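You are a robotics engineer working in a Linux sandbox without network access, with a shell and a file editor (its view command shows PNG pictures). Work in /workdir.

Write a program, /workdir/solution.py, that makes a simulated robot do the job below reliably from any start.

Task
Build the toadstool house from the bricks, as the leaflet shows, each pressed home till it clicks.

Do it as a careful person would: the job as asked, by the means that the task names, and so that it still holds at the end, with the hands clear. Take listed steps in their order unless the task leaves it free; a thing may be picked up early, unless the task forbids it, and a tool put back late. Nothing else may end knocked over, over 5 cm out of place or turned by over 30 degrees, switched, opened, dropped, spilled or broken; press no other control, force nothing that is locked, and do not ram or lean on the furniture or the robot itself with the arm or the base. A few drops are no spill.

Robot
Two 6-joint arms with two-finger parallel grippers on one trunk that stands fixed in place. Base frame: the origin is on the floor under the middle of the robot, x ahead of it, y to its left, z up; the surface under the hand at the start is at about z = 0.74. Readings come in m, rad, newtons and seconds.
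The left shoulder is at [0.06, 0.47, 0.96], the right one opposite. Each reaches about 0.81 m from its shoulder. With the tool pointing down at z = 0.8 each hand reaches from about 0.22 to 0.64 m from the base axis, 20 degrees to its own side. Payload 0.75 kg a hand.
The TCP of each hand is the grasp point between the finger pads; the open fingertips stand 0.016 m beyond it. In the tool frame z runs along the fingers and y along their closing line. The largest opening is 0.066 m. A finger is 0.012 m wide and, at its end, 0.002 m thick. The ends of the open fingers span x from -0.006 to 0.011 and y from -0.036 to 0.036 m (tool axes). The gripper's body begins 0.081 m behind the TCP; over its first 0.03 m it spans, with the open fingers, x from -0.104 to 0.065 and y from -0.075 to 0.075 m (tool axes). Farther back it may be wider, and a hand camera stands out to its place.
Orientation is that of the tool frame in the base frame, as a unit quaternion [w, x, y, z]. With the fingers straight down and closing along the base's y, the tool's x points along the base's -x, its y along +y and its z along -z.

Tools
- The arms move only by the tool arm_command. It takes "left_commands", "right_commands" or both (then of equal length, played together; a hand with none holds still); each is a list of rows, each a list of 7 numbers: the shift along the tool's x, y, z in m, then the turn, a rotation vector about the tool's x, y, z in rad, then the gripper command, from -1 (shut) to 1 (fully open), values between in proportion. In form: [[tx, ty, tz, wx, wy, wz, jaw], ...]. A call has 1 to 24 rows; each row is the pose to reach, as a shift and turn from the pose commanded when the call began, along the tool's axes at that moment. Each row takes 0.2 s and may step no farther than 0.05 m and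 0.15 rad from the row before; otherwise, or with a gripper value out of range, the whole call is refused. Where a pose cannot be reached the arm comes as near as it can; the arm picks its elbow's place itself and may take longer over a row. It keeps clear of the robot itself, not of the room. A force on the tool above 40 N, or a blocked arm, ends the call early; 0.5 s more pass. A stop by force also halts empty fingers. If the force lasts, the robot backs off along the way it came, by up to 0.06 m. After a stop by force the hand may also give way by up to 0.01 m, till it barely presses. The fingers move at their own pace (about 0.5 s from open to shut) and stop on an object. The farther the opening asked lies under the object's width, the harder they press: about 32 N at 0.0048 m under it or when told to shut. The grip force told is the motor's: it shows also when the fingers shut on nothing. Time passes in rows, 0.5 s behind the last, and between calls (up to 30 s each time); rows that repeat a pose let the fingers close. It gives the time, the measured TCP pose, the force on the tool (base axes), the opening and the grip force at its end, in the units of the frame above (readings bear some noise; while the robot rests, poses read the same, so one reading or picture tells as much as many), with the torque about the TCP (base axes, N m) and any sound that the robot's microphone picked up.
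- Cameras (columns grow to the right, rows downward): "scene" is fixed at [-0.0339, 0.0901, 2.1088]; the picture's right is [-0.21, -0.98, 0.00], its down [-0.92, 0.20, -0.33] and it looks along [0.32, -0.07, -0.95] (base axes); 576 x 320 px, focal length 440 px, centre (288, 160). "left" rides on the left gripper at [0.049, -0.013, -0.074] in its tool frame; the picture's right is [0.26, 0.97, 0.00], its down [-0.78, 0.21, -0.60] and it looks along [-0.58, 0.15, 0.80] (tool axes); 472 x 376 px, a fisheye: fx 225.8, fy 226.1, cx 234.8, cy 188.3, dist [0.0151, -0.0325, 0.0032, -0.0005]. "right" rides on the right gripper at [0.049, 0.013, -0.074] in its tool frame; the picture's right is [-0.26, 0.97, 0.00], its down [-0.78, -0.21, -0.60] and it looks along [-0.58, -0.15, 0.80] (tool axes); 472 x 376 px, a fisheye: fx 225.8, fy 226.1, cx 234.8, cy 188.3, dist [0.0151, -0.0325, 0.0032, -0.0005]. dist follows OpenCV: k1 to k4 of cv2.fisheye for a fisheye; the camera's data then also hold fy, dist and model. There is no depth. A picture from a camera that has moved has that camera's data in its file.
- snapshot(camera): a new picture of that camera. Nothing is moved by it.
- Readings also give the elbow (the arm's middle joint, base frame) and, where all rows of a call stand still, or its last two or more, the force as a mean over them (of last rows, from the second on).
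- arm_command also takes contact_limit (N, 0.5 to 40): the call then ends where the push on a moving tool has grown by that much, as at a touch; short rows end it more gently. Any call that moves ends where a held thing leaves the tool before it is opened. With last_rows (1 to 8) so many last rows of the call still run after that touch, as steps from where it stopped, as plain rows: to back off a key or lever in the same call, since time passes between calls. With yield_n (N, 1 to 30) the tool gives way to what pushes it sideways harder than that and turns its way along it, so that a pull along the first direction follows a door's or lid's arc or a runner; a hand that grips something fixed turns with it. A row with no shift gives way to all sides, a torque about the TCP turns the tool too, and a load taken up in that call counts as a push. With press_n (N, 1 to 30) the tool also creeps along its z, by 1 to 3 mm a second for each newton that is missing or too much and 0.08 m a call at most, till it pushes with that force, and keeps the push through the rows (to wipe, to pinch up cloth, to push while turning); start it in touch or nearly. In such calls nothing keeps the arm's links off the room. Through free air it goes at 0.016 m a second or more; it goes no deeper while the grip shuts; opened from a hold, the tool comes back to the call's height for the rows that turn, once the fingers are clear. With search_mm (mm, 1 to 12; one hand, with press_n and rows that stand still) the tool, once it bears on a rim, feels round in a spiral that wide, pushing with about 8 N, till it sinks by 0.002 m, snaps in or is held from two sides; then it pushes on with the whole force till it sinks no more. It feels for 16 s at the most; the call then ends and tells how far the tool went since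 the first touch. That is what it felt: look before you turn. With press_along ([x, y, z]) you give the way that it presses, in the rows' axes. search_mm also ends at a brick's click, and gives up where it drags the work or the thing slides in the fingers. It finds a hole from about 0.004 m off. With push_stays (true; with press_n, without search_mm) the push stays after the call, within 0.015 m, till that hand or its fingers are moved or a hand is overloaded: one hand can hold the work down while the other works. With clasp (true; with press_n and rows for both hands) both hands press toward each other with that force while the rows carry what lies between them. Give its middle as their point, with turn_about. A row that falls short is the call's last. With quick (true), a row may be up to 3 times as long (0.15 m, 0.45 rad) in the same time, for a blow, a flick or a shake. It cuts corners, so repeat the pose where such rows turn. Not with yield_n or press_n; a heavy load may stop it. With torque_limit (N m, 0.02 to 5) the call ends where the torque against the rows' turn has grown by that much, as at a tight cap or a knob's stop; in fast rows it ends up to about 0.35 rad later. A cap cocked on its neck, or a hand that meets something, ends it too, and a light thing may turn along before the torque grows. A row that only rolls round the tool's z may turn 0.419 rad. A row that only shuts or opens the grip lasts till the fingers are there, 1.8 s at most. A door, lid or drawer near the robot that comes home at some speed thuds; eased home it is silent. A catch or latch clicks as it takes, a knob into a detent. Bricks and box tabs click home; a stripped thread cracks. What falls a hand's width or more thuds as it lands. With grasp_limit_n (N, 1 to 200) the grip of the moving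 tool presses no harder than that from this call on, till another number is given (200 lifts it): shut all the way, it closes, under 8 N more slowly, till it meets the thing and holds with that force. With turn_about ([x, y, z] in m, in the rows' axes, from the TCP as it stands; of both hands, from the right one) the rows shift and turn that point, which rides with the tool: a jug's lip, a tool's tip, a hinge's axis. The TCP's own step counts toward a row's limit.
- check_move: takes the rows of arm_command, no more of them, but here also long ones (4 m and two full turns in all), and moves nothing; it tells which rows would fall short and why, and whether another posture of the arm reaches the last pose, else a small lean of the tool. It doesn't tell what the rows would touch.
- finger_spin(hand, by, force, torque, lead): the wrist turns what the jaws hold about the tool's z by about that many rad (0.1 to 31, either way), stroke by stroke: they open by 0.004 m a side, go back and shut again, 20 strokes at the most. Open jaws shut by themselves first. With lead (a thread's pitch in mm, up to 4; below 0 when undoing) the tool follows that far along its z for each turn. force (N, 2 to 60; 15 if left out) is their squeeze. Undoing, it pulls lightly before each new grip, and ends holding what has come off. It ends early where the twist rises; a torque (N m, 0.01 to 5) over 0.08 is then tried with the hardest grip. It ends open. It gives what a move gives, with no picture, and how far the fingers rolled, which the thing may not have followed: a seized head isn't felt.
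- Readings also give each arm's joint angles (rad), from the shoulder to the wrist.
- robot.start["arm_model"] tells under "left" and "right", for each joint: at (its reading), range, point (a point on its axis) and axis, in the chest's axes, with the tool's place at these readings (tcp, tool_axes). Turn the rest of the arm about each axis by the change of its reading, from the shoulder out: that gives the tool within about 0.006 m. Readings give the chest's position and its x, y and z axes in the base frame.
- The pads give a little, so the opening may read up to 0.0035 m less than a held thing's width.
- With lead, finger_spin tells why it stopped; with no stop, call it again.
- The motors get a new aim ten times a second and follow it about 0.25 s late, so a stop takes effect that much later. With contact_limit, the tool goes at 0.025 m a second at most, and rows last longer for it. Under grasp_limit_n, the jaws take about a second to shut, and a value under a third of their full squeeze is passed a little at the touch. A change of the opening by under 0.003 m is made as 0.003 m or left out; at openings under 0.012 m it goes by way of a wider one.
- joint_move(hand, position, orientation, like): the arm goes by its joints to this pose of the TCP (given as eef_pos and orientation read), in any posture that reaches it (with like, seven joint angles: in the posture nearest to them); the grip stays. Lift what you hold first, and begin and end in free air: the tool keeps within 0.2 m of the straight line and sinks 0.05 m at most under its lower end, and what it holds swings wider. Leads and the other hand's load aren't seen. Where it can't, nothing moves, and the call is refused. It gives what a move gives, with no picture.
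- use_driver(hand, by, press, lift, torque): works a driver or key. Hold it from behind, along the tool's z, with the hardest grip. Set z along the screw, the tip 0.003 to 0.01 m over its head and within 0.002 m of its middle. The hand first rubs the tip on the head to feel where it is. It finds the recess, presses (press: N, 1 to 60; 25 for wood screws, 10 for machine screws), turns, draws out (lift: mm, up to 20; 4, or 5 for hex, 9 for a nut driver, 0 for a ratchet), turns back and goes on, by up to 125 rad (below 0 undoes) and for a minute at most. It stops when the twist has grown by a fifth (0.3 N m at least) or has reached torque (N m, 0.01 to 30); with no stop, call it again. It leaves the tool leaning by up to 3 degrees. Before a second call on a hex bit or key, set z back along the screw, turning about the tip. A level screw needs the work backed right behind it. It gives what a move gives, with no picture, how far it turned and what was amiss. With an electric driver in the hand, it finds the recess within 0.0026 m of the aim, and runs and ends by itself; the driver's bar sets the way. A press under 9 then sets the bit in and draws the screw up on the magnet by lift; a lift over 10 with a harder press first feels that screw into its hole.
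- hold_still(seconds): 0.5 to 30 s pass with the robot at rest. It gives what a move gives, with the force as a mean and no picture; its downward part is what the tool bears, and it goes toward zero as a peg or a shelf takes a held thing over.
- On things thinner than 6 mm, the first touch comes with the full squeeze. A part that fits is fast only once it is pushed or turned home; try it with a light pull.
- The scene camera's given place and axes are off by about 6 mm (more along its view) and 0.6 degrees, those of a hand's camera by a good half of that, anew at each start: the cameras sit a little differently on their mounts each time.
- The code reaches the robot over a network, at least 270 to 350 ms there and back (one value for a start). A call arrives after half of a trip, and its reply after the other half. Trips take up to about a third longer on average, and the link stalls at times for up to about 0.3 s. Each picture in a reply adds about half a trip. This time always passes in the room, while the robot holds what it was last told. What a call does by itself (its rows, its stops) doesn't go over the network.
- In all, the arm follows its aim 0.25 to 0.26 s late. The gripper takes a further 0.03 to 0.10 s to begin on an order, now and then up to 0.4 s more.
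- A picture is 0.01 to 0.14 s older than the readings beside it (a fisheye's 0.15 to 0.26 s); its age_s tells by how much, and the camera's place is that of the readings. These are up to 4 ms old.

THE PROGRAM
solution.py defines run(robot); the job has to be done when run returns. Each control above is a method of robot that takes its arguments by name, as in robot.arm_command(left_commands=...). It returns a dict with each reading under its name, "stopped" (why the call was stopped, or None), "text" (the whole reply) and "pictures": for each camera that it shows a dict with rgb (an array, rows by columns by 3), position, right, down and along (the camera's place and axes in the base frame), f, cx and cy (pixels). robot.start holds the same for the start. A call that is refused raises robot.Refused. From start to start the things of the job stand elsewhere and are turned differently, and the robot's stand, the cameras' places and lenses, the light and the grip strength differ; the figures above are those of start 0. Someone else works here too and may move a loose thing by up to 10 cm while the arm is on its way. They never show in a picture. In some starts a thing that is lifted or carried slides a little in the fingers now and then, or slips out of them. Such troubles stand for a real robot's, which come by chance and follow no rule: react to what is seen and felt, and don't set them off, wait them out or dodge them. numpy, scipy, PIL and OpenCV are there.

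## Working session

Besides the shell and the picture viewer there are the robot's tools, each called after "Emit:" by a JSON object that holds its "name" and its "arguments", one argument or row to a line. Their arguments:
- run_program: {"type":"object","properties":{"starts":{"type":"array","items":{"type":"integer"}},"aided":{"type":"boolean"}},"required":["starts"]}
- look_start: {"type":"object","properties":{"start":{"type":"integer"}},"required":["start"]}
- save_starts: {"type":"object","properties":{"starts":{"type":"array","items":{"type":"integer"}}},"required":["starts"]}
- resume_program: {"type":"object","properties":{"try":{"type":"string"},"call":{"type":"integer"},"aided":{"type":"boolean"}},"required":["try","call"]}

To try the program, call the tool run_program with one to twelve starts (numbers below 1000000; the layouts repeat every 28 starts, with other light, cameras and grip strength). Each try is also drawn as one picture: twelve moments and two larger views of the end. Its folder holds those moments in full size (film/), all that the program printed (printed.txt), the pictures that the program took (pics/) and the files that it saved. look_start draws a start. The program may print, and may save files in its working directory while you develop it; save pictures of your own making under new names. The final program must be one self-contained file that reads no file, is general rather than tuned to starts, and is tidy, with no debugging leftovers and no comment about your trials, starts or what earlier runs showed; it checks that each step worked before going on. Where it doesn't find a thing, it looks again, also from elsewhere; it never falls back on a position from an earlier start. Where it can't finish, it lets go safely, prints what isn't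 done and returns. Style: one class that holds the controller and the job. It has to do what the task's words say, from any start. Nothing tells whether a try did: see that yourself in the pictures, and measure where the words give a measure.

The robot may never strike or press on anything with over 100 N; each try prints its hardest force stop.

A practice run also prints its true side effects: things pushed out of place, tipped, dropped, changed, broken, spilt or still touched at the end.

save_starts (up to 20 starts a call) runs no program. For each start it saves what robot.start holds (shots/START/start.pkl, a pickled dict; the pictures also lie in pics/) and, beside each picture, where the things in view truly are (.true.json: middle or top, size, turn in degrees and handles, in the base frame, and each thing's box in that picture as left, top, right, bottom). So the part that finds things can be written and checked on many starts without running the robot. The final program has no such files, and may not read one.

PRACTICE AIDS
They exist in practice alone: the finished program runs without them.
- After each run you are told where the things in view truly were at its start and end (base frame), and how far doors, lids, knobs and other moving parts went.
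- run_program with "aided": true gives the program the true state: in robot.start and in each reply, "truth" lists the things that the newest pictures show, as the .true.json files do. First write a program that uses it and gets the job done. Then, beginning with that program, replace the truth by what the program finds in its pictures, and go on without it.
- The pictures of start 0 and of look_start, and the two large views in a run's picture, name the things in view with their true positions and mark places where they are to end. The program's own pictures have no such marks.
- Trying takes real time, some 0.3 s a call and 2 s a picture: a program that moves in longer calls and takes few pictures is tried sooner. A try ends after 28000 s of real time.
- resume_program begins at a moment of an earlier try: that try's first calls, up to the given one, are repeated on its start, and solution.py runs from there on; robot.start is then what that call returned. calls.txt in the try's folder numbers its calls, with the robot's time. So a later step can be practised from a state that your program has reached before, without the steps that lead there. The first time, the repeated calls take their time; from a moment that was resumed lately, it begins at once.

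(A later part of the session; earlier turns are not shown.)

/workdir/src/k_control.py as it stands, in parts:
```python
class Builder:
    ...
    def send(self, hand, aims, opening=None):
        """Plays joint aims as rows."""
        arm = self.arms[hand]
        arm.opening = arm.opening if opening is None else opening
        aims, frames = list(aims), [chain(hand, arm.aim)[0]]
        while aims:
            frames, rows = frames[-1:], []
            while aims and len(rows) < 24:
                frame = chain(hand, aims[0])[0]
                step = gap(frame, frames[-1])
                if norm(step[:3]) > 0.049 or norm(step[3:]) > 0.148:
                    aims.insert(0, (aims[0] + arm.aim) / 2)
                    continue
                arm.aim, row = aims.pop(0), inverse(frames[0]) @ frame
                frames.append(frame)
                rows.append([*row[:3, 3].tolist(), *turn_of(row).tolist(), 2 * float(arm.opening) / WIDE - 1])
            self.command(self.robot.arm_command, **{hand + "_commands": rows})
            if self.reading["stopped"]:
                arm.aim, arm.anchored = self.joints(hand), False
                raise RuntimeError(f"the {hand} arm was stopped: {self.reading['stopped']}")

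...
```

Emit:
{"name": "run_program", "arguments": {
  "starts": [0,2,3,7,11,12,18,21,24,26]
}}

```text
start 0: the program ran to its end; ended at 1249 s after 717 calls; force stops 1, the hardest at 41 N; side effects: none; picture: runs/016_start0/film.png
truly, at the start (base frame, m): green base plate middle [0.45, 0.014, 0.745], turned -88.0 degrees; white two-by-two brick middle [0.516, -0.12, 0.752], turned 61.0 degrees; white two-by-two brick middle [0.301, -0.157, 0.752], turned 113.0 degrees; yellow two-by-two brick middle [0.295, -0.282, 0.752], turned 61.0 degrees; yellow two-by-two brick middle [0.587, 0.064, 0.752], turned -63.0 degrees; white two-by-six arch brick middle [0.407, -0.416, 0.752], turned -120.0 degrees; red two-by-four brick middle [0.335, 0.002, 0.752], turned 12.0 degrees; red two-by-four brick middle [0.52, -0.314, 0.752], turned 89.0 degrees; white two-by-two brick middle [0.532, 0.015, 0.752], turned -176.0 degrees; red two-by-two brick middle [0.475, 0.175, 0.752], turned 73.0 degrees; red two-by-two sloped brick middle [0.416, 0.422, 0.752], turned 8.0 degrees; red two-by-two sloped brick middle [0.379, -0.217, 0.752], turned 18.0 degrees; red two-by-two brick middle [0.343, 0.07, 0.752], turned -44.0 degrees; red two-by-two sloped brick middle [0.619, -0.247, 0.752], turned -17.0 degrees; white two-by-two sloped brick middle [0.579, 0.179, 0.752], turned -78.0 degrees; red two-by-four building plate middle [0.381, 0.168, 0.745], turned -147.0 degrees
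truly, at the end (base frame, m): green base plate middle [0.425, -0.094, 0.745], turned -77.0 degrees; white two-by-two brick middle [0.434, -0.059, 0.758], turned 13.0 degrees; white two-by-two brick middle [0.448, -0.122, 0.758], turned 13.0 degrees; yellow two-by-two brick middle [0.434, -0.059, 0.777], turned 103.0 degrees; yellow two-by-two brick middle [0.448, -0.122, 0.777], turned -167.0 degrees; white two-by-six arch brick middle [0.441, -0.09, 0.796], turned 103.0 degrees; red two-by-four brick middle [0.434, -0.059, 0.816], turned 103.0 degrees; red two-by-four brick middle [0.448, -0.122, 0.816], turned -77.0 degrees; white two-by-two brick middle [0.437, -0.075, 0.835], turned -77.0 degrees; red two-by-two sloped brick middle [0.434, -0.059, 0.854], turned 103.0 degrees; red two-by-two sloped brick middle [0.43, -0.044, 0.835], turned 103.0 degrees; red two-by-two brick middle [0.445, -0.106, 0.835], turned -167.0 degrees; red two-by-two sloped brick middle [0.452, -0.137, 0.835], turned -77.0 degrees; white two-by-two sloped brick middle [0.448, -0.122, 0.854], turned -77.0 degrees; red two-by-four building plate middle [0.441, -0.09, 0.867], turned -77.0 degrees; orange round brick middle [0.383, -0.054, 0.758], turned -77.0 degrees
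While pressing: the right arm was stopped: stopped in row 3 (right hand): the force on the tool passed its limit at 41 N (the readings are from after the stop); the commanded pose is now the measured one
The house is built.

start 2: the program ran to its end; ended at 1128 s after 647 calls; force stops 3, the hardest at 44 N; side effects: none; picture: runs/016_start2/film.png
truly, at the start (base frame, m): green base plate middle [0.427, -0.008, 0.745], turned -73.0 degrees; white two-by-two brick middle [0.599, 0.01, 0.752], turned -72.0 degrees; white two-by-two brick middle [0.431, -0.138, 0.752], turned 30.0 degrees; yellow two-by-two brick middle [0.32, 0.037, 0.752], turned 34.0 degrees; yellow two-by-two brick middle [0.665, 0.267, 0.752], turned 70.0 degrees; white two-by-six arch brick middle [0.537, -0.213, 0.752], turned -127.0 degrees; red two-by-four brick middle [0.433, 0.16, 0.752], turned 17.0 degrees; red two-by-four brick middle [0.391, -0.298, 0.752], turned 62.0 degrees; white two-by-two brick middle [0.294, -0.018, 0.752], turned 100.0 degrees; red two-by-two brick middle [0.348, 0.251, 0.752], turned 144.0 degrees; red two-by-two sloped brick middle [0.449, 0.316, 0.752], turned -8.0 degrees; red two-by-two sloped brick middle [0.333, -0.134, 0.752], turned -135.0 degrees; red two-by-two brick middle [0.349, 0.134, 0.752], turned -41.0 degrees; red two-by-two sloped brick middle [0.616, -0.323, 0.752], turned -6.0 degrees; white two-by-two sloped brick middle [0.316, 0.419, 0.752], turned -29.0 degrees; red two-by-four building plate middle [0.304, 0.347, 0.745], turned -40.0 degrees
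truly, at the end (base frame, m): green base plate middle [0.437, 0.119, 0.745], turned -102.0 degrees; white two-by-two brick middle [0.446, 0.084, 0.758], turned -103.0 degrees; white two-by-two brick middle [0.455, 0.131, 0.835], turned 167.0 degrees; yellow two-by-two brick middle [0.459, 0.147, 0.777], turned 167.0 degrees; yellow two-by-two brick middle [0.446, 0.084, 0.777], turned -13.0 degrees; white two-by-six arch brick middle [0.452, 0.116, 0.797], turned -103.0 degrees; red two-by-four brick middle [0.459, 0.147, 0.816], turned 78.0 degrees; red two-by-four brick middle [0.445, 0.084, 0.816], turned 77.0 degrees; white two-by-two brick middle [0.459, 0.147, 0.758], turned -102.0 degrees; red two-by-two brick middle [0.452, 0.116, 0.854], turned 77.0 degrees; red two-by-two sloped brick middle [0.462, 0.163, 0.835], turned 77.0 degrees; red two-by-two sloped brick middle [0.441, 0.069, 0.835], turned -103.0 degrees; red two-by-two brick middle [0.448, 0.1, 0.835], turned 77.0 degrees; red two-by-two sloped brick middle [0.459, 0.147, 0.854], turned 78.0 degrees; white two-by-two sloped brick middle [0.445, 0.085, 0.854], turned -103.0 degrees; red two-by-four building plate middle [0.452, 0.116, 0.867], turned -103.0 degrees
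While pressing: the left arm was stopped: stopped in row 3 (left hand): the force on the tool passed its limit at 44 N (the readings are from after the stop); the commanded pose is now the measured one
While pressing: the left arm was stopped: stopped in row 3 (left hand): the force on the tool passed its limit at 40 N (the readings are from after the stop); the commanded pose is now the measured one
With 17 of 17 bricks built in: the left arm was stopped: stopped in row 3 (left hand): the held thing left the tool; the commanded pose is now the measured one
While pressing: the left arm was stopped: stopped in row 3 (left hand): the force on the tool passed its limit at 40 N (the readings are from after the stop); the commanded pose is now the measured one
The house is built.

start 3: the program ran to its end; ended at 1361 s after 804 calls; force stops 3, the hardest at 41 N; side effects: none; picture: runs/016_start3/film.png
truly, at the start (base frame, m): green base plate middle [0.503, 0.017, 0.745], turned -43.0 degrees; white two-by-two brick middle [0.284, 0.059, 0.752], turned -91.0 degrees; white two-by-two brick middle [0.29, -0.045, 0.752], turned -79.0 degrees; yellow two-by-two brick middle [0.504, -0.291, 0.752], turned 36.0 degrees; yellow two-by-two brick middle [0.478, 0.292, 0.752], turned 124.0 degrees; white two-by-six arch brick middle [0.412, -0.224, 0.752], turned 133.0 degrees; red two-by-four brick middle [0.356, 0.345, 0.752], turned 110.0 degrees; red two-by-four brick middle [0.519, -0.156, 0.752], turned -148.0 degrees; white two-by-two brick middle [0.425, -0.14, 0.752], turned -132.0 degrees; red two-by-two brick middle [0.466, 0.172, 0.752], turned -107.0 degrees; red two-by-two sloped brick middle [0.296, 0.171, 0.752], turned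 168.0 degrees; red two-by-two sloped brick middle [0.335, -0.309, 0.752], turned 95.0 degrees; red two-by-two brick middle [0.537, 0.356, 0.752], turned 161.0 degrees; red two-by-two sloped brick middle [0.366, -0.075, 0.752], turned -107.0 degrees; white two-by-two sloped brick middle [0.455, 0.357, 0.752], turned -118.0 degrees; red two-by-four building plate middle [0.373, 0.114, 0.745], turned 155.0 degrees
truly, at the end (base frame, m): green base plate middle [0.433, 0.064, 0.745], turned -21.0 degrees; white two-by-two brick middle [0.457, 0.038, 0.758], turned -21.0 degrees; white two-by-two brick middle [0.397, 0.061, 0.758], turned 159.0 degrees; yellow two-by-two brick middle [0.397, 0.061, 0.777], turned -111.0 degrees; yellow two-by-two brick middle [0.457, 0.038, 0.777], turned 159.0 degrees; white two-by-six arch brick middle [0.427, 0.05, 0.797], turned 159.0 degrees; red two-by-four brick middle [0.457, 0.038, 0.816], turned 159.0 degrees; red two-by-four brick middle [0.398, 0.062, 0.816], turned 159.0 degrees; white two-by-two brick middle [0.442, 0.044, 0.835], turned -111.0 degrees; red two-by-two brick middle [0.412, 0.056, 0.835], turned 69.0 degrees; red two-by-two sloped brick middle [0.472, 0.032, 0.835], turned -21.0 degrees; red two-by-two sloped brick middle [0.457, 0.038, 0.854], turned -21.0 degrees; red two-by-two brick middle [0.427, 0.05, 0.854], turned -21.0 degrees; red two-by-two sloped brick middle [0.383, 0.067, 0.835], turned 159.0 degrees; white two-by-two sloped brick middle [0.397, 0.062, 0.854], turned 158.0 degrees; red two-by-four building plate middle [0.427, 0.05, 0.867], turned -21.0 degrees
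While pressing: the left arm was stopped: stopped in row 3 (left hand): the force on the tool passed its limit at 40 N (the readings are from after the stop); the commanded pose is now the measured one
With 8 of 17 bricks built in: the brick doesn't go onto its studs
While pressing: the left arm was stopped: stopped in row 3 (left hand): the force on the tool passed its limit at 40 N (the readings are from after the stop); the commanded pose is now the measured one
While pressing: the left arm was stopped: stopped in row 3 (left hand): the force on the tool passed its limit at 41 N (the readings are from after the stop); the commanded pose is now the measured one
The house is built.

start 7: the program ran to its end; ended at 1233 s after 710 calls; force stops 1, the hardest at 40 N; side effects: none; picture: runs/016_start7/film.png
truly, at the start (base frame, m): green base plate middle [0.463, 0.066, 0.745], turned -90.0 degrees; white two-by-two brick middle [0.35, 0.072, 0.752], turned -69.0 degrees; white two-by-two brick middle [0.642, -0.13, 0.752], turned -122.0 degrees; yellow two-by-two brick middle [0.307, -0.024, 0.752], turned -67.0 degrees; yellow two-by-two brick middle [0.568, 0.049, 0.752], turned 140.0 degrees; white two-by-six arch brick middle [0.375, -0.132, 0.752], turned 102.0 degrees; red two-by-four brick middle [0.504, 0.235, 0.752], turned 64.0 degrees; red two-by-four brick middle [0.584, 0.166, 0.752], turned 102.0 degrees; white two-by-two brick middle [0.464, -0.327, 0.752], turned -8.0 degrees; red two-by-two brick middle [0.451, 0.318, 0.752], turned -11.0 degrees; red two-by-two sloped brick middle [0.352, 0.14, 0.752], turned 62.0 degrees; red two-by-two sloped brick middle [0.507, -0.176, 0.752], turned -168.0 degrees; red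 two-by-two brick middle [0.333, 0.319, 0.752], turned -47.0 degrees; red two-by-two sloped brick middle [0.616, -0.03, 0.752], turned 177.0 degrees; white two-by-two sloped brick middle [0.416, 0.174, 0.752], turned -30.0 degrees; red two-by-four building plate middle [0.6, 0.269, 0.745], turned 170.0 degrees
truly, at the end (base frame, m): green base plate middle [0.44, 0.121, 0.745], turned -107.0 degrees; white two-by-two brick middle [0.464, 0.147, 0.758], turned -17.0 degrees; white two-by-two brick middle [0.445, 0.085, 0.758], turned 163.0 degrees; yellow two-by-two brick middle [0.464, 0.147, 0.777], turned 73.0 degrees; yellow two-by-two brick middle [0.445, 0.085, 0.777], turned 73.0 degrees; white two-by-six arch brick middle [0.455, 0.116, 0.796], turned 73.0 degrees; red two-by-four brick middle [0.464, 0.147, 0.816], turned -107.0 degrees; red two-by-four brick middle [0.445, 0.085, 0.816], turned 73.0 degrees; white two-by-two brick middle [0.459, 0.131, 0.835], turned 163.0 degrees; red two-by-two brick middle [0.45, 0.101, 0.835], turned -107.0 degrees; red two-by-two sloped brick middle [0.469, 0.162, 0.835], turned 73.0 degrees; red two-by-two sloped brick middle [0.464, 0.147, 0.854], turned 73.0 degrees; red two-by-two brick middle [0.455, 0.116, 0.854], turned -107.0 degrees; red two-by-two sloped brick middle [0.44, 0.07, 0.835], turned -107.0 degrees; white two-by-two sloped brick middle [0.445, 0.086, 0.854], turned -107.0 degrees; red two-by-four building plate middle [0.455, 0.116, 0.867], turned -107.0 degrees
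While pressing: the left arm was stopped: stopped in row 3 (left hand): the force on the tool passed its limit at 40 N (the readings are from after the stop); the commanded pose is now the measured one
The house is built.

start 11: the program ran to its end; ended at 1191 s after 693 calls; force stops 3, the hardest at 41 N; side effects: none; picture: runs/016_start11/film.png
truly, at the start (base frame, m): green base plate middle [0.516, 0.029, 0.745], turned 173.0 degrees; white two-by-two brick middle [0.324, -0.066, 0.752], turned -163.0 degrees; white two-by-two brick middle [0.336, -0.3, 0.752], turned -158.0 degrees; yellow two-by-two brick middle [0.469, -0.073, 0.752], turned -80.0 degrees; yellow two-by-two brick middle [0.376, 0.016, 0.752], turned -6.0 degrees; white two-by-six arch brick middle [0.447, -0.274, 0.752], turned 21.0 degrees; red two-by-four brick middle [0.495, 0.368, 0.752], turned 119.0 degrees; red two-by-four brick middle [0.492, -0.159, 0.752], turned -133.0 degrees; white two-by-two brick middle [0.3, -0.148, 0.752], turned 56.0 degrees; red two-by-two brick middle [0.302, 0.168, 0.752], turned 75.0 degrees; red two-by-two sloped brick middle [0.41, 0.438, 0.752], turned 11.0 degrees; red two-by-two sloped brick middle [0.264, 0.048, 0.752], turned 174.0 degrees; red two-by-two brick middle [0.402, 0.129, 0.752], turned 11.0 degrees; red two-by-two sloped brick middle [0.418, -0.145, 0.752], turned -101.0 degrees; white two-by-two sloped brick middle [0.37, 0.067, 0.752], turned 169.0 degrees; red two-by-four building plate middle [0.542, 0.198, 0.745], turned 41.0 degrees
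truly, at the end (base frame, m): green base plate middle [0.488, 0.217, 0.745], turned -141.0 degrees; white two-by-two brick middle [0.523, 0.225, 0.758], turned 129.0 degrees; white two-by-two brick middle [0.51, 0.215, 0.835], turned -51.0 degrees; yellow two-by-two brick middle [0.473, 0.184, 0.777], turned -141.0 degrees; yellow two-by-two brick middle [0.523, 0.225, 0.777], turned 129.0 degrees; white two-by-six arch brick middle [0.498, 0.205, 0.796], turned 39.0 degrees; red two-by-four brick middle [0.523, 0.225, 0.816], turned -141.0 degrees; red two-by-four brick middle [0.473, 0.185, 0.816], turned -141.0 degrees; white two-by-two brick middle [0.473, 0.184, 0.758], turned -51.0 degrees; red two-by-two brick middle [0.498, 0.205, 0.854], turned -51.0 degrees; red two-by-two sloped brick middle [0.535, 0.235, 0.835], turned 39.0 degrees; red two-by-two sloped brick middle [0.461, 0.174, 0.835], turned -141.0 degrees; red two-by-two brick middle [0.485, 0.195, 0.835], turned 39.0 degrees; red two-by-two sloped brick middle [0.523, 0.225, 0.854], turned 39.0 degrees; white two-by-two sloped brick middle [0.473, 0.185, 0.854], turned -141.0 degrees; red two-by-four building plate middle [0.498, 0.205, 0.867], turned 39.0 degrees
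With 0 of 17 bricks built in: the fingers shut on nothing
While pressing: the left arm was stopped: stopped in row 3 (left hand): the force on the tool passed its limit at 41 N (the readings are from after the stop); the commanded pose is now the measured one
While pressing: the left arm was stopped: stopped in row 3 (left hand): the force on the tool passed its limit at 40 N (the readings are from after the stop); the commanded pose is now the measured one
While pressing: the left arm was stopped: stopped in row 3 (left hand): the force on the tool passed its limit at 40 N (the readings are from after the stop); the commanded pose is now the measured one
The house is built.

start 12: the program ran to its end; ended at 1138 s after 639 calls; force stops 1, the hardest at 40 N; side effects: none; picture: runs/016_start12/film.png
truly, at the start (base frame, m): green base plate middle [0.584, 0.091, 0.745], turned -86.0 degrees; white two-by-two brick middle [0.473, 0.034, 0.752], turned 58.0 degrees; white two-by-two brick middle [0.34, -0.194, 0.752], turned -160.0 degrees; yellow two-by-two brick middle [0.589, -0.038, 0.752], turned 145.0 degrees; yellow two-by-two brick middle [0.416, 0.1, 0.752], turned 14.0 degrees; white two-by-six arch brick middle [0.618, -0.233, 0.752], turned -169.0 degrees; red two-by-four brick middle [0.486, -0.059, 0.752], turned -82.0 degrees; red two-by-four brick middle [0.372, -0.091, 0.752], turned 26.0 degrees; white two-by-two brick middle [0.58, -0.399, 0.752], turned -59.0 degrees; red two-by-two brick middle [0.584, 0.198, 0.752], turned 54.0 degrees; red two-by-two sloped brick middle [0.501, 0.435, 0.752], turned 87.0 degrees; red two-by-two sloped brick middle [0.424, -0.341, 0.752], turned 54.0 degrees; red two-by-two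 brick middle [0.502, 0.238, 0.752], turned 58.0 degrees; red two-by-two sloped brick middle [0.498, -0.253, 0.752], turned -119.0 degrees; white two-by-two sloped brick middle [0.371, 0.297, 0.752], turned -179.0 degrees; red two-by-four building plate middle [0.572, 0.337, 0.745], turned 124.0 degrees
truly, at the end (base frame, m): green base plate middle [0.464, 0.136, 0.745], turned -112.0 degrees; white two-by-two brick middle [0.491, 0.16, 0.758], turned -22.0 degrees; white two-by-two brick middle [0.467, 0.101, 0.758], turned 158.0 degrees; yellow two-by-two brick middle [0.467, 0.101, 0.777], turned 68.0 degrees; yellow two-by-two brick middle [0.491, 0.16, 0.777], turned 158.0 degrees; white two-by-six arch brick middle [0.479, 0.13, 0.797], turned -112.0 degrees; red two-by-four brick middle [0.491, 0.16, 0.816], turned 68.0 degrees; red two-by-four brick middle [0.467, 0.101, 0.816], turned 68.0 degrees; white two-by-two brick middle [0.485, 0.145, 0.835], turned 68.0 degrees; red two-by-two brick middle [0.478, 0.13, 0.854], turned 68.0 degrees; red two-by-two sloped brick middle [0.497, 0.175, 0.835], turned 68.0 degrees; red two-by-two sloped brick middle [0.491, 0.16, 0.854], turned 68.0 degrees; red two-by-two brick middle [0.472, 0.116, 0.835], turned -112.0 degrees; red two-by-two sloped brick middle [0.46, 0.086, 0.835], turned -112.0 degrees; white two-by-two sloped brick middle [0.466, 0.101, 0.854], turned -112.0 degrees; red two-by-four building plate middle [0.478, 0.13, 0.867], turned 68.0 degrees
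With 1 of 17 bricks built in: the house isn't where it was
While pressing: the left arm was stopped: stopped in row 3 (left hand): the force on the tool passed its limit at 40 N (the readings are from after the stop); the commanded pose is now the measured one
The house is built.

start 18: the program ran to its end; ended at 1439 s after 791 calls; force stops 2, the hardest at 42 N; side effects: none; picture: runs/016_start18/film.png
truly, at the start (base frame, m): green base plate middle [0.629, -0.137, 0.745], turned -86.0 degrees; white two-by-two brick middle [0.469, 0.195, 0.752], turned -88.0 degrees; white two-by-two brick middle [0.532, 0.013, 0.752], turned 134.0 degrees; yellow two-by-two brick middle [0.36, 0.1, 0.752], turned 13.0 degrees; yellow two-by-two brick middle [0.477, 0.29, 0.752], turned 112.0 degrees; white two-by-six arch brick middle [0.446, -0.124, 0.752], turned 76.0 degrees; red two-by-four brick middle [0.416, 0.026, 0.752], turned -55.0 degrees; red two-by-four brick middle [0.601, 0.024, 0.752], turned -98.0 degrees; white two-by-two brick middle [0.434, -0.228, 0.752], turned 19.0 degrees; red two-by-two brick middle [0.561, 0.229, 0.752], turned 162.0 degrees; red two-by-two sloped brick middle [0.537, 0.147, 0.752], turned 100.0 degrees; red two-by-two sloped brick middle [0.374, -0.128, 0.752], turned 142.0 degrees; red two-by-two brick middle [0.41, 0.473, 0.752], turned -63.0 degrees; red two-by-two sloped brick middle [0.53, -0.064, 0.752], turned 73.0 degrees; white two-by-two sloped brick middle [0.655, 0.296, 0.752], turned 30.0 degrees; red two-by-four building plate middle [0.63, 0.134, 0.745], turned 92.0 degrees
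truly, at the end (base frame, m): green base plate middle [0.473, -0.163, 0.745], turned -55.0 degrees; yellow two-by-two brick middle [0.468, -0.127, 0.777], turned 125.0 degrees; white two-by-six arch brick middle [0.486, -0.154, 0.796], turned -55.0 degrees; white two-by-two brick middle [0.468, -0.127, 0.758], turned 125.0 degrees; red two-by-two sloped brick middle [0.468, -0.127, 0.854], turned 125.0 degrees; red two-by-two sloped brick middle [0.459, -0.114, 0.835], turned 125.0 degrees; red two-by-two sloped brick middle [0.514, -0.193, 0.835], turned -55.0 degrees; white two-by-two sloped brick middle [0.505, -0.18, 0.854], turned -55.0 degrees; red two-by-four building plate middle [0.486, -0.154, 0.867], turned -55.0 degrees; orange round brick middle [0.42, -0.142, 0.758], turned -55.0 degrees; blue round brick middle [0.475, -0.22, 0.758], turned 125.0 degrees
While pressing: the right arm was stopped: stopped in row 3 (right hand): the force on the tool passed its limit at 40 N (the readings are from after the stop); the commanded pose is now the measured one
While pressing: the right arm was stopped: stopped in row 3 (right hand): the force on the tool passed its limit at 42 N (the readings are from after the stop); the commanded pose is now the measured one
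The house is built.

start 21: the program ran to its end; ended at 1537 s after 932 calls; force stops 5, the hardest at 41 N; side effects: none; picture: runs/016_start21/film.png
truly, at the start (base frame, m): green base plate middle [0.624, 0.112, 0.745], turned -138.0 degrees; white two-by-two brick middle [0.377, -0.023, 0.752], turned 91.0 degrees; white two-by-two brick middle [0.437, -0.185, 0.752], turned 10.0 degrees; yellow two-by-two brick middle [0.358, -0.19, 0.752], turned 84.0 degrees; yellow two-by-two brick middle [0.414, 0.06, 0.752], turned -42.0 degrees; white two-by-six arch brick middle [0.596, -0.182, 0.752], turned 7.0 degrees; red two-by-four brick middle [0.472, -0.021, 0.752], turned -143.0 degrees; red two-by-four brick middle [0.567, -0.043, 0.752], turned 41.0 degrees; white two-by-two brick middle [0.377, -0.081, 0.752], turned -89.0 degrees; red two-by-two brick middle [0.519, 0.245, 0.752], turned 55.0 degrees; red two-by-two sloped brick middle [0.511, 0.31, 0.752], turned -136.0 degrees; red two-by-two sloped brick middle [0.394, -0.261, 0.752], turned -63.0 degrees; red two-by-two brick middle [0.382, 0.131, 0.752], turned 140.0 degrees; red two-by-two sloped brick middle [0.332, -0.286, 0.752], turned -10.0 degrees; white two-by-two sloped brick middle [0.331, 0.286, 0.752], turned -101.0 degrees; red two-by-four building plate middle [0.492, 0.435, 0.745], turned 51.0 degrees
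truly, at the end (base frame, m): green base plate middle [0.528, 0.216, 0.745], turned -148.0 degrees; white two-by-two brick middle [0.564, 0.22, 0.758], turned -148.0 degrees; white two-by-two brick middle [0.55, 0.211, 0.835], turned 122.0 degrees; yellow two-by-two brick middle [0.51, 0.186, 0.777], turned -58.0 degrees; yellow two-by-two brick middle [0.564, 0.22, 0.777], turned 32.0 degrees; white two-by-six arch brick middle [0.537, 0.203, 0.796], turned 32.0 degrees; red two-by-four brick middle [0.564, 0.22, 0.816], turned 32.0 degrees; red two-by-four brick middle [0.51, 0.186, 0.816], turned 32.0 degrees; white two-by-two brick middle [0.51, 0.186, 0.758], turned 122.0 degrees; red two-by-two brick middle [0.537, 0.203, 0.854], turned 32.0 degrees; red two-by-two sloped brick middle [0.577, 0.229, 0.835], turned 32.0 degrees; red two-by-two sloped brick middle [0.496, 0.177, 0.835], turned -148.0 degrees; red two-by-two brick middle [0.523, 0.194, 0.835], turned 32.0 degrees; red two-by-two sloped brick middle [0.564, 0.22, 0.854], turned 32.0 degrees; white two-by-two sloped brick middle [0.51, 0.186, 0.854], turned -148.0 degrees; red two-by-four building plate middle [0.537, 0.203, 0.867], turned -148.0 degrees
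While pressing: the left arm was stopped: stopped in row 3 (left hand): the force on the tool passed its limit at 40 N (the readings are from after the stop); the commanded pose is now the measured one
While pressing: the left arm was stopped: stopped in row 3 (left hand): the force on the tool passed its limit at 41 N (the readings are from after the stop); the commanded pose is now the measured one
While pressing: the left arm was stopped: stopped in row 3 (left hand): the force on the tool passed its limit at 40 N (the readings are from after the stop); the commanded pose is now the measured one
With 12 of 17 bricks built in: the house isn't where it was
While pressing: the left arm was stopped: stopped in row 3 (left hand): the force on the tool passed its limit at 40 N (the readings are from after the stop); the commanded pose is now the measured one
While pressing: the left arm was stopped: stopped in row 3 (left hand): the force on the tool passed its limit at 40 N (the readings are from after the stop); the commanded pose is now the measured one
The house is built.

start 24: the program ran to its end; ended at 125 s after 63 calls; force stops 0; side effects: none; picture: runs/016_start24/film.png
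truly, at the start (base frame, m): green base plate middle [0.561, 0.038, 0.745], turned -90.0 degrees; white two-by-two brick middle [0.4, -0.076, 0.752], turned -12.0 degrees; white two-by-two brick middle [0.618, -0.068, 0.752], turned 169.0 degrees; yellow two-by-two brick middle [0.468, -0.059, 0.752], turned 86.0 degrees; yellow two-by-two brick middle [0.672, 0.158, 0.752], turned 94.0 degrees; white two-by-six arch brick middle [0.564, -0.187, 0.752], turned 169.0 degrees; red two-by-four brick middle [0.409, 0.222, 0.752], turned -138.0 degrees; red two-by-four brick middle [0.509, -0.281, 0.752], turned 112.0 degrees; white two-by-two brick middle [0.586, -0.306, 0.752], turned -69.0 degrees; red two-by-two brick middle [0.577, 0.392, 0.752], turned -92.0 degrees; red two-by-two sloped brick middle [0.481, 0.198, 0.752], turned 117.0 degrees; red two-by-two sloped brick middle [0.452, 0.02, 0.752], turned -151.0 degrees; red two-by-two brick middle [0.736, 0.328, 0.752], turned 103.0 degrees; red two-by-two sloped brick middle [0.711, -0.135, 0.752], turned -35.0 degrees; white two-by-two sloped brick middle [0.416, 0.093, 0.752], turned -174.0 degrees; red two-by-four building plate middle [0.377, 0.003, 0.745], turned -160.0 degrees
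truly, at the end (base frame, m): green base plate middle [0.503, 0.184, 0.745], turned -120.0 degrees; white two-by-two brick middle [0.4, -0.076, 0.752], turned -12.0 degrees; white two-by-two brick middle [0.618, -0.068, 0.752], turned 169.0 degrees; yellow two-by-two brick middle [0.468, -0.059, 0.752], turned 86.0 degrees; yellow two-by-two brick middle [0.672, 0.158, 0.752], turned 94.0 degrees; white two-by-six arch brick middle [0.564, -0.187, 0.752], turned 169.0 degrees; red two-by-four brick middle [0.409, 0.222, 0.752], turned -138.0 degrees; red two-by-four brick middle [0.509, -0.281, 0.752], turned 112.0 degrees; white two-by-two brick middle [0.586, -0.306, 0.752], turned -69.0 degrees; red two-by-two brick middle [0.577, 0.392, 0.752], turned -92.0 degrees; red two-by-two sloped brick middle [0.532, 0.346, 0.752], turned -166.0 degrees; red two-by-two sloped brick middle [0.452, 0.02, 0.752], turned -151.0 degrees; red two-by-two brick middle [0.736, 0.328, 0.752], turned 103.0 degrees; red two-by-two sloped brick middle [0.711, -0.135, 0.752], turned -35.0 degrees; white two-by-two sloped brick middle [0.416, 0.093, 0.752], turned -174.0 degrees; red two-by-four building plate middle [0.377, 0.003, 0.745], turned -160.0 degrees
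With 0 of 17 bricks built in: the red slope can't be reached
With 0 of 17 bricks built in: the red slope can't be reached
With 0 of 17 bricks built in: the red slope can't be reached
With 0 of 17 bricks built in: the red slope can't be reached
With 0 of 17 bricks built in: the red slope can't be reached
With 0 of 17 bricks built in: the red slope can't be reached
Not built in: white 2x2, white 2x2, yellow 2x2, yellow 2x2, white arch, red 2x4, red 2x4, white 2x2, red 2x2, red slope, red slope, red 2x2, red slope, white slope, red flat, orange round, blue round

start 26: the program ran to its end; ended at 870 s after 517 calls; force stops 1, the hardest at 40 N; side effects: none; picture: runs/016_start26/film.png
truly, at the start (base frame, m): green base plate middle [0.435, 0.072, 0.745], turned -151.0 degrees; white two-by-two brick middle [0.349, -0.232, 0.752], turned 29.0 degrees; white two-by-two brick middle [0.575, -0.023, 0.752], turned 145.0 degrees; yellow two-by-two brick middle [0.566, -0.265, 0.752], turned -50.0 degrees; yellow two-by-two brick middle [0.355, 0.202, 0.752], turned -69.0 degrees; white two-by-six arch brick middle [0.334, -0.094, 0.752], turned -111.0 degrees; red two-by-four brick middle [0.296, 0.009, 0.752], turned 24.0 degrees; red two-by-four brick middle [0.342, -0.388, 0.752], turned 142.0 degrees; white two-by-two brick middle [0.534, -0.346, 0.752], turned -15.0 degrees; red two-by-two brick middle [0.38, 0.431, 0.752], turned -38.0 degrees; red two-by-two sloped brick middle [0.579, 0.303, 0.752], turned 122.0 degrees; red two-by-two sloped brick middle [0.489, -0.271, 0.752], turned 143.0 degrees; red two-by-two brick middle [0.512, 0.222, 0.752], turned 91.0 degrees; red two-by-two sloped brick middle [0.55, -0.112, 0.752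], turned -177.0 degrees; white two-by-two sloped brick middle [0.401, 0.347, 0.752], turned -63.0 degrees; red two-by-four building plate middle [0.694, 0.277, 0.745], turned 74.0 degrees
truly, at the end (base frame, m): green base plate middle [0.446, 0.073, 0.745], turned -154.0 degrees; white two-by-two brick middle [0.424, 0.044, 0.758], turned -64.0 degrees; white two-by-two brick middle [0.482, 0.072, 0.758], turned 26.0 degrees; yellow two-by-two brick middle [0.424, 0.045, 0.777], turned -154.0 degrees; yellow two-by-two brick middle [0.482, 0.072, 0.777], turned 26.0 degrees; white two-by-six arch brick middle [0.453, 0.059, 0.797], turned -154.0 degrees; red two-by-four brick middle [0.482, 0.073, 0.816], turned 26.0 degrees; red two-by-four brick middle [0.424, 0.045, 0.816], turned -154.0 degrees; white two-by-two brick middle [0.467, 0.066, 0.835], turned 116.0 degrees; red two-by-two brick middle [0.38, 0.431, 0.752], turned -38.0 degrees; red two-by-two sloped brick middle [0.579, 0.303, 0.752], turned 122.0 degrees; red two-by-two sloped brick middle [0.489, -0.271, 0.752], turned 143.0 degrees; red two-by-two brick middle [0.514, 0.224, 0.752], turned 62.0 degrees; red two-by-two sloped brick middle [0.55, -0.112, 0.752], turned -177.0 degrees; white two-by-two sloped brick middle [0.401, 0.347, 0.752], turned -63.0 degrees; red two-by-four building plate middle [0.605, 0.246, 0.745], turned 80.0 degrees
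While pressing: the left arm was stopped: stopped in row 3 (left hand): the force on the tool passed its limit at 40 N (the readings are from after the stop); the commanded pose is now the measured one
With 8 of 17 bricks built in: the brick doesn't go onto its studs
With 8 of 17 bricks built in: the blue round can't be reached
With 8 of 17 bricks built in: the blue round can't be reached
With 8 of 17 bricks built in: the blue round can't be reached
With 8 of 17 bricks built in: the blue round can't be reached
With 8 of 17 bricks built in: the blue round can't be reached
Not built in: red 2x2, red slope, red slope, red 2x2, red slope, white slope, red flat, orange round, blue round
```

```bash
cd /workdir; for s in 0 2 3 7 11 12 18 21; do echo "== $s: pops $(grep -c pop runs/016_start$s/trace.txt) $(grep FINAL runs/016_start$s/trace.txt)"; awk '/FINAL/{f=1} f' runs/016_start$s/trace.txt | grep "\*\*\|thumbed\|MISHAP" | sed 's/stopped in row.*measured one/STOP/; s/arm_command//' | cut -c1-45 | tr '\n' ';'; echo; done; grep -H pop runs/016_*/trace.txt | sed 's/stopped in row.*measured one/STOP/' | cut -c1-100
```

```text
== 0: pops 0 652| FINAL False  None
666| thumbed False 0.13804053361898827;678| thumbed False -0.09207512681619345;693| thumbed False -1.2907633539838148;711| thumbed False -1.5447060208124697;
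== 2: pops 0 590| FINAL False  None
602| thumbed False -9.105642750917298e-05;614| **  STOP None;614| thumbed False -0.6883859678858961;631| thumbed False -1.0077534037563618;641| thumbed False -3.750232506414486;
== 3: pops 0 745| FINAL False  None
758| **  STOP None;758| thumbed False 0.3807691399850821;772| **  STOP None;772| thumbed False -0.11994685417404671;786| thumbed False -0.9137541938405436;798| thumbed False -4.822899006407755;
== 7: pops 0 650| FINAL False  None
661| thumbed False 0.5370885712047135;673| thumbed False -0.3597025289012734;688| thumbed False -1.1721471355347068;704| thumbed False -1.8734091519501117;
== 11: pops 1 625| FINAL True  None
640| **  STOP None;640| thumbed False 0.42641337331328355;653| thumbed False 0.3880547471625251;672| thumbed False -0.5112928595853994;687| thumbed False -1.003949146956007;
== 12: pops 0 573| FINAL False  None
584| **  STOP None;584| thumbed False -0.6054682273540779;599| thumbed False -0.6979419657462405;613| thumbed False -0.9984700797632806;633| thumbed False -1.3437420870286987;
== 18: pops 0 727| FINAL False  None
741| thumbed False -0.4015686851187583;755| thumbed False 0.5507594193688847;771| thumbed False -1.4905362994134252;785| thumbed False -1.2004595409561558;
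== 21: pops 2 874| FINAL True  None
886| thumbed False 3.527709533276302;899| thumbed False -0.14714463812559586;916| thumbed False -0.9603846752310741;926| thumbed False -1.9955341503399282;
runs/016_start11/trace.txt:393| ** arm_command None pop, click
runs/016_start21/trace.txt:633| ** arm_command None pop
runs/016_start21/trace.txt:749| ** arm_command None pop
runs/016_start26/trace.txt:425| ** arm_command None pop, pop
```

```bash
cd /workdir; for s in 0 2 3 7 11 12 18 21 26; do f=runs/016_start$s/trace.txt; echo "== $s: TRY $(grep -c TRY $f) THUMB $(awk '/FINAL/{exit} /THUMB/' $f | wc -l) LIFTED $(grep -c LIFTED $f) AGAIN $(grep -c AGAIN $f) sunk $(grep -c sunk $f)"; grep seat $f | awk '{gsub(/[\[\]]/,""); printf "%s/%s ", $5,$10}'; echo; grep mount $f | cut -c1-60 | tr '\n' ' '; echo; done
```

```text
== 0: TRY 24 THUMB 0 LIFTED 0 AGAIN 0 sunk 2
0.3/0.91 0.5/0.83 0.5/0.81 0.3/0.78 0.3/0.78 -0.1/0.87 0.1/0.77 0.1/0.85 0.2/0.81 -0.1/0.87 0.4/0.70 0.5/0.82 0.6/0.76 0.4/0.84 0.1/0.75 -0.6/0.72 -0.6/0.58 
5| mount [ 3.   1.2 -5.7 -0.   0.   0. ] 10| mount [-2.7 -3.9  2.   0.   0.  -0. ] 
== 2: TRY 25 THUMB 1 LIFTED 0 AGAIN 0 sunk 1
0.5/0.87 0.4/0.83 0.1/0.85 0.1/0.82 0.5/0.68 0.2/0.90 0./0.82 0.3/0.85 0.3/0.87 -0.3/0.90 0.2/0.80 0.5/0.84 0.4/0.68 0.5/0.68 0.2/0.80 -0./0.67 1.2/0.19 
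5| mount [ 5.  -1.  -4.8 -0.  -0.   0. ] 10| mount [ 0.4  2.6 -0.8 -0.  -0.   0. ] 
== 3: TRY 34 THUMB 0 LIFTED 0 AGAIN 0 sunk 1
0.3/0.73 0.5/0.51 -0.1/0.89 0.3/0.83 0.2/0.58 -0./0.90 0.1/0.85 0.2/0.62 0.2/0.83 0.1/0.78 0.2/0.73 0.4/0.87 -0.3/0.77 1./0.43 0.1/0.81 -0.3/0.70 -0.2/0.71 
5| mount [ 2.1  1.2  1.4  0.   0.  -0. ] 10| mount [-0.3  0.5 -0.5  0.   0.  -0. ] 
== 7: TRY 30 THUMB 1 LIFTED 0 AGAIN 0 sunk 2
0.3/0.86 0.5/0.65 0./0.83 0.4/0.73 0.2/0.64 0.1/0.90 0./0.78 0.1/0.87 -0.1/0.82 0./0.84 -0.4/0.65 -0.1/0.67 0.1/0.81 -0.3/0.70 0.1/0.65 -0.2/0.76 -0.1/0.60 -0./0.62 
5| mount [ 0.4 -0.8  5.6 -0.  -0.   0. ] 10| mount [-0.8  2.6  0.7  0.  -0.  -0. ] 
== 11: TRY 28 THUMB 3 LIFTED 1 AGAIN 0 sunk 0
0.4/0.77 0.7/0.60 0.5/0.85 0.4/0.81 2.5/0.54 2.1/0.44 2.4/0.54 0.8/0.58 0.2/0.77 0.4/0.74 0.3/0.78 0.2/0.77 0.1/0.85 0.2/0.64 0.3/0.81 0.4/0.72 0.7/0.69 0.2/0.72 -0.5/0.65 0./0.54 
5| mount [ 2.   2.6 -0.7  0.   0.  -0. ] 10| mount [-1.2  0.6  5.8 -0.   0.   0. ] 
== 12: TRY 22 THUMB 0 LIFTED 0 AGAIN 0 sunk 0
0.1/0.87 0.3/0.88 -0.1/0.85 0.2/0.81 0.1/0.87 0.1/0.85 0.2/0.90 0.1/0.84 -0.2/0.89 0.2/0.73 0.1/0.83 0.1/0.75 0.3/0.83 -0.1/0.82 -0.4/0.73 -0./0.61 
5| mount [-3.5 -1.2 -0.7 -0.   0.   0. ] 10| mount [-0.5 -0.9  0.1  0.  -0.  -0. ] 
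== 18: TRY 26 THUMB 3 LIFTED 0 AGAIN 1 sunk 2
0.3/0.87 0.3/0.71 -0./0.87 -0.1/0.73 0.5/0.65 -0.1/0.89 0.2/0.58 0.3/0.80 0.1/0.73 0./0.88 -0.1/0.64 -0.1/0.72 0.5/0.71 0.1/0.26 4.2/0.22 4.2/0.23 4.4/0.24 0.3/0.68 0./0.42 -0.3/0.65 -0.5/0.60 
5| mount [-7.5 -1.   1.3 -0.  -0.   0. ] 10| mount [-0.4  2.  -1.5 -0.  -0.   0. ] 
== 21: TRY 32 THUMB 4 LIFTED 0 AGAIN 1 sunk 4
0.1/0.89 0.3/0.81 -0./0.91 3.4/0.32 -1.1/0.27 0.8/0.28 2.8/0.30 0.2/0.84 0.3/0.66 -0.1/0.88 0./0.91 0.1/0.78 0.2/0.77 0.1/0.86 0./0.90 0.3/0.71 0./0.49 0.3/0.71 0.4/0.74 0./0.76 -0.4/0.74 -0.2/0.67 
5| mount [-6.5 -1.3  2.5  0.   0.  -0. ] 10| mount [ 0.6 -0.4 -1.4 -0.  -0.   0. ] 
== 26: TRY 24 THUMB 1 LIFTED 0 AGAIN 0 sunk 2
0.3/0.81 0.5/0.86 0.3/0.86 0.5/0.77 1.3/0.80 0.6/0.78 0.4/0.78 -0.1/0.73 0.6/0.87 
5| mount [-4.6  2.3 -4.3 -0.   0.   0. ] 10| mount [-3.5  2.3  2.5 -0.   0.   0. ] 
```

```bash
cd /workdir; cat > dev/tr.sh <<'E'
#!/bin/sh
# tr.sh run from to [exclude]
awk -F'|' -v a=$2 -v b=$3 '$1>=a && $1<=b' /workdir/runs/$1/trace.txt | grep -v "${4:-fuse\|settle\|examine\| pick }" | sed 's/stopped in row.*measured one/STOP/; s/arm_command //; s/  */ /g; s/\[ /[/g; s/\. / /g; s/\.\]/]/g' | cut -c1-${W:-150}
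E
grep -n "STEP 9\|MISHAP" runs/016_start3/trace.txt runs/016_start26/trace.txt | cut -c1-100; a=$(grep "STEP 9" runs/016_start26/trace.txt | head -1 | cut -d'|' -f1); W=120 dev/tr.sh 016_start26 $a $((a+62))
```

```text
runs/016_start3/trace.txt:344:356| STEP 9 red 2x2 648.6 
runs/016_start3/trace.txt:485:498| MISHAP the brick doesn't go onto its studs 
runs/016_start3/trace.txt:486:498| STEP 9 red 2x2 830.2 
runs/016_start26/trace.txt:315:345| STEP 9 red 2x2 622.7 
runs/016_start26/trace.txt:465:496| MISHAP the brick doesn't go onto its studs 
runs/016_start26/trace.txt:466:496| STEP 9 red 2x2 822.7 
runs/016_start26/trace.txt:471:506| MISHAP the blue round can't be reached 
runs/016_start26/trace.txt:472:506| STEP 9 red 2x2 847.5 
runs/016_start26/trace.txt:474:508| MISHAP the blue round can't be reached 
runs/016_start26/trace.txt:475:508| STEP 9 red 2x2 851.6 
runs/016_start26/trace.txt:477:510| MISHAP the blue round can't be reached 
runs/016_start26/trace.txt:478:510| STEP 9 red 2x2 855.0 
runs/016_start26/trace.txt:480:512| MISHAP the blue round can't be reached 
runs/016_start26/trace.txt:481:512| STEP 9 red 2x2 858.4 
runs/016_start26/trace.txt:483:514| MISHAP the blue round can't be reached 
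345| seat [-0 0 0.6 -0 -0 0 ] match 0.87 col 0.85 n 155
345| STEP 9 red 2x2 622.7 
350| gripped 30.4
355| held [0.4 0.1 0.3 -0 0 -0 ] match 0.46 0.75 0.76 tilted by [0.2 0.1 0 0.3 -0.8 0.2]
357| held [-0 -0 -0 0 0 -0] match 0.59 0.62 0.64 tilted by [0.3 0.2 0.2 0.4 -0.7 0.3]
360| TRY 7 [-2.6 12.4 36.8 6.2 2.1 -1 ] [1.1, 0.6, 12.4]
361| press 13 [-2.7 12.9 34.7 7.2 2.5 -1.3] [7.0, -7.2, 21.8]
362| press 19 [-2.8 11.3 33.6 6.9 2.5 -1.3] [-0.5, 1.9, 20.2]
363| press 25 [-6 12.4 30.1 7.6 3.7 -1.6] [0.0, -1.1, 27.7]
364| press 31 [-5.8 11.8 30 7.6 3.7 -1.6] [2.1, -4.3, 31.5]
365| ** STOP None
366| held [0.2 0.2 -0.9 0 -0 -0.2] match 0.37 0.56 0.57 tilted by [-0.4 -0 -0.1 0.2 0.8 0.2]
366| sunk [3.3 15.4 37.5 7.1 3.2 1.3]
368| held [-0.5 0.1 0.6 0 -0 -0.3] match 0.56 0.64 0.68 tilted by [-0.1 0.2 0.2 0.3 0.7 0.1]
377| TRY 7 [-12.3 61.6 186.1 19.5 10.5 0.9] [0.6, -1.2, 13.4]
378| press 13 [-13.1 61 185.8 22.5 11.8 1.5] [4.7, -4.9, 11.7]
379| press 19 [-10 53 184.9 20.2 11.5 -1.7] [-2.9, 3.9, 10.8]
382| held [0 -0 0 0 -0 -0] match 0.64 0.63 0.65 tilted by [-0 0.2 0.2 0.4 0.2 0.2]
385| TRY 7 [-10.7 47.2 186.7 28.6 13.7 2.1] [-0.7, 0.7, 12.5]
386| press 13 [-11.1 46.4 187 29.2 14.6 1.8] [8.4, -8.6, 14.5]
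387| press 19 [-10 45.3 186.8 29.5 14.7 -0.5] [2.8, -3.2, 14.2]
390| held [-0 0 -0 0 0 -0] match 0.62 0.61 0.64 tilted by [0 0.3 0.3 0.6 -0 0.2]
394| TRY 7 [-8.6 45 183.2 31.5 15.3 -0.9] [-7.8, 9.8, 8.3]
395| press 13 [-8.4 44.8 183 31.4 15.2 -0.9] [0.6, -1.7, 10.9]
396| press 19 [-2.7 38 180.3 30.5 15.9 -2.8] [10.1, -11.8, 17.1]
399| held [0.5 -0.2 -0.4 0.4 2 -0.3] match 0.43 0.51 0.61 tilted by [0 0 0 0 0 0]
```

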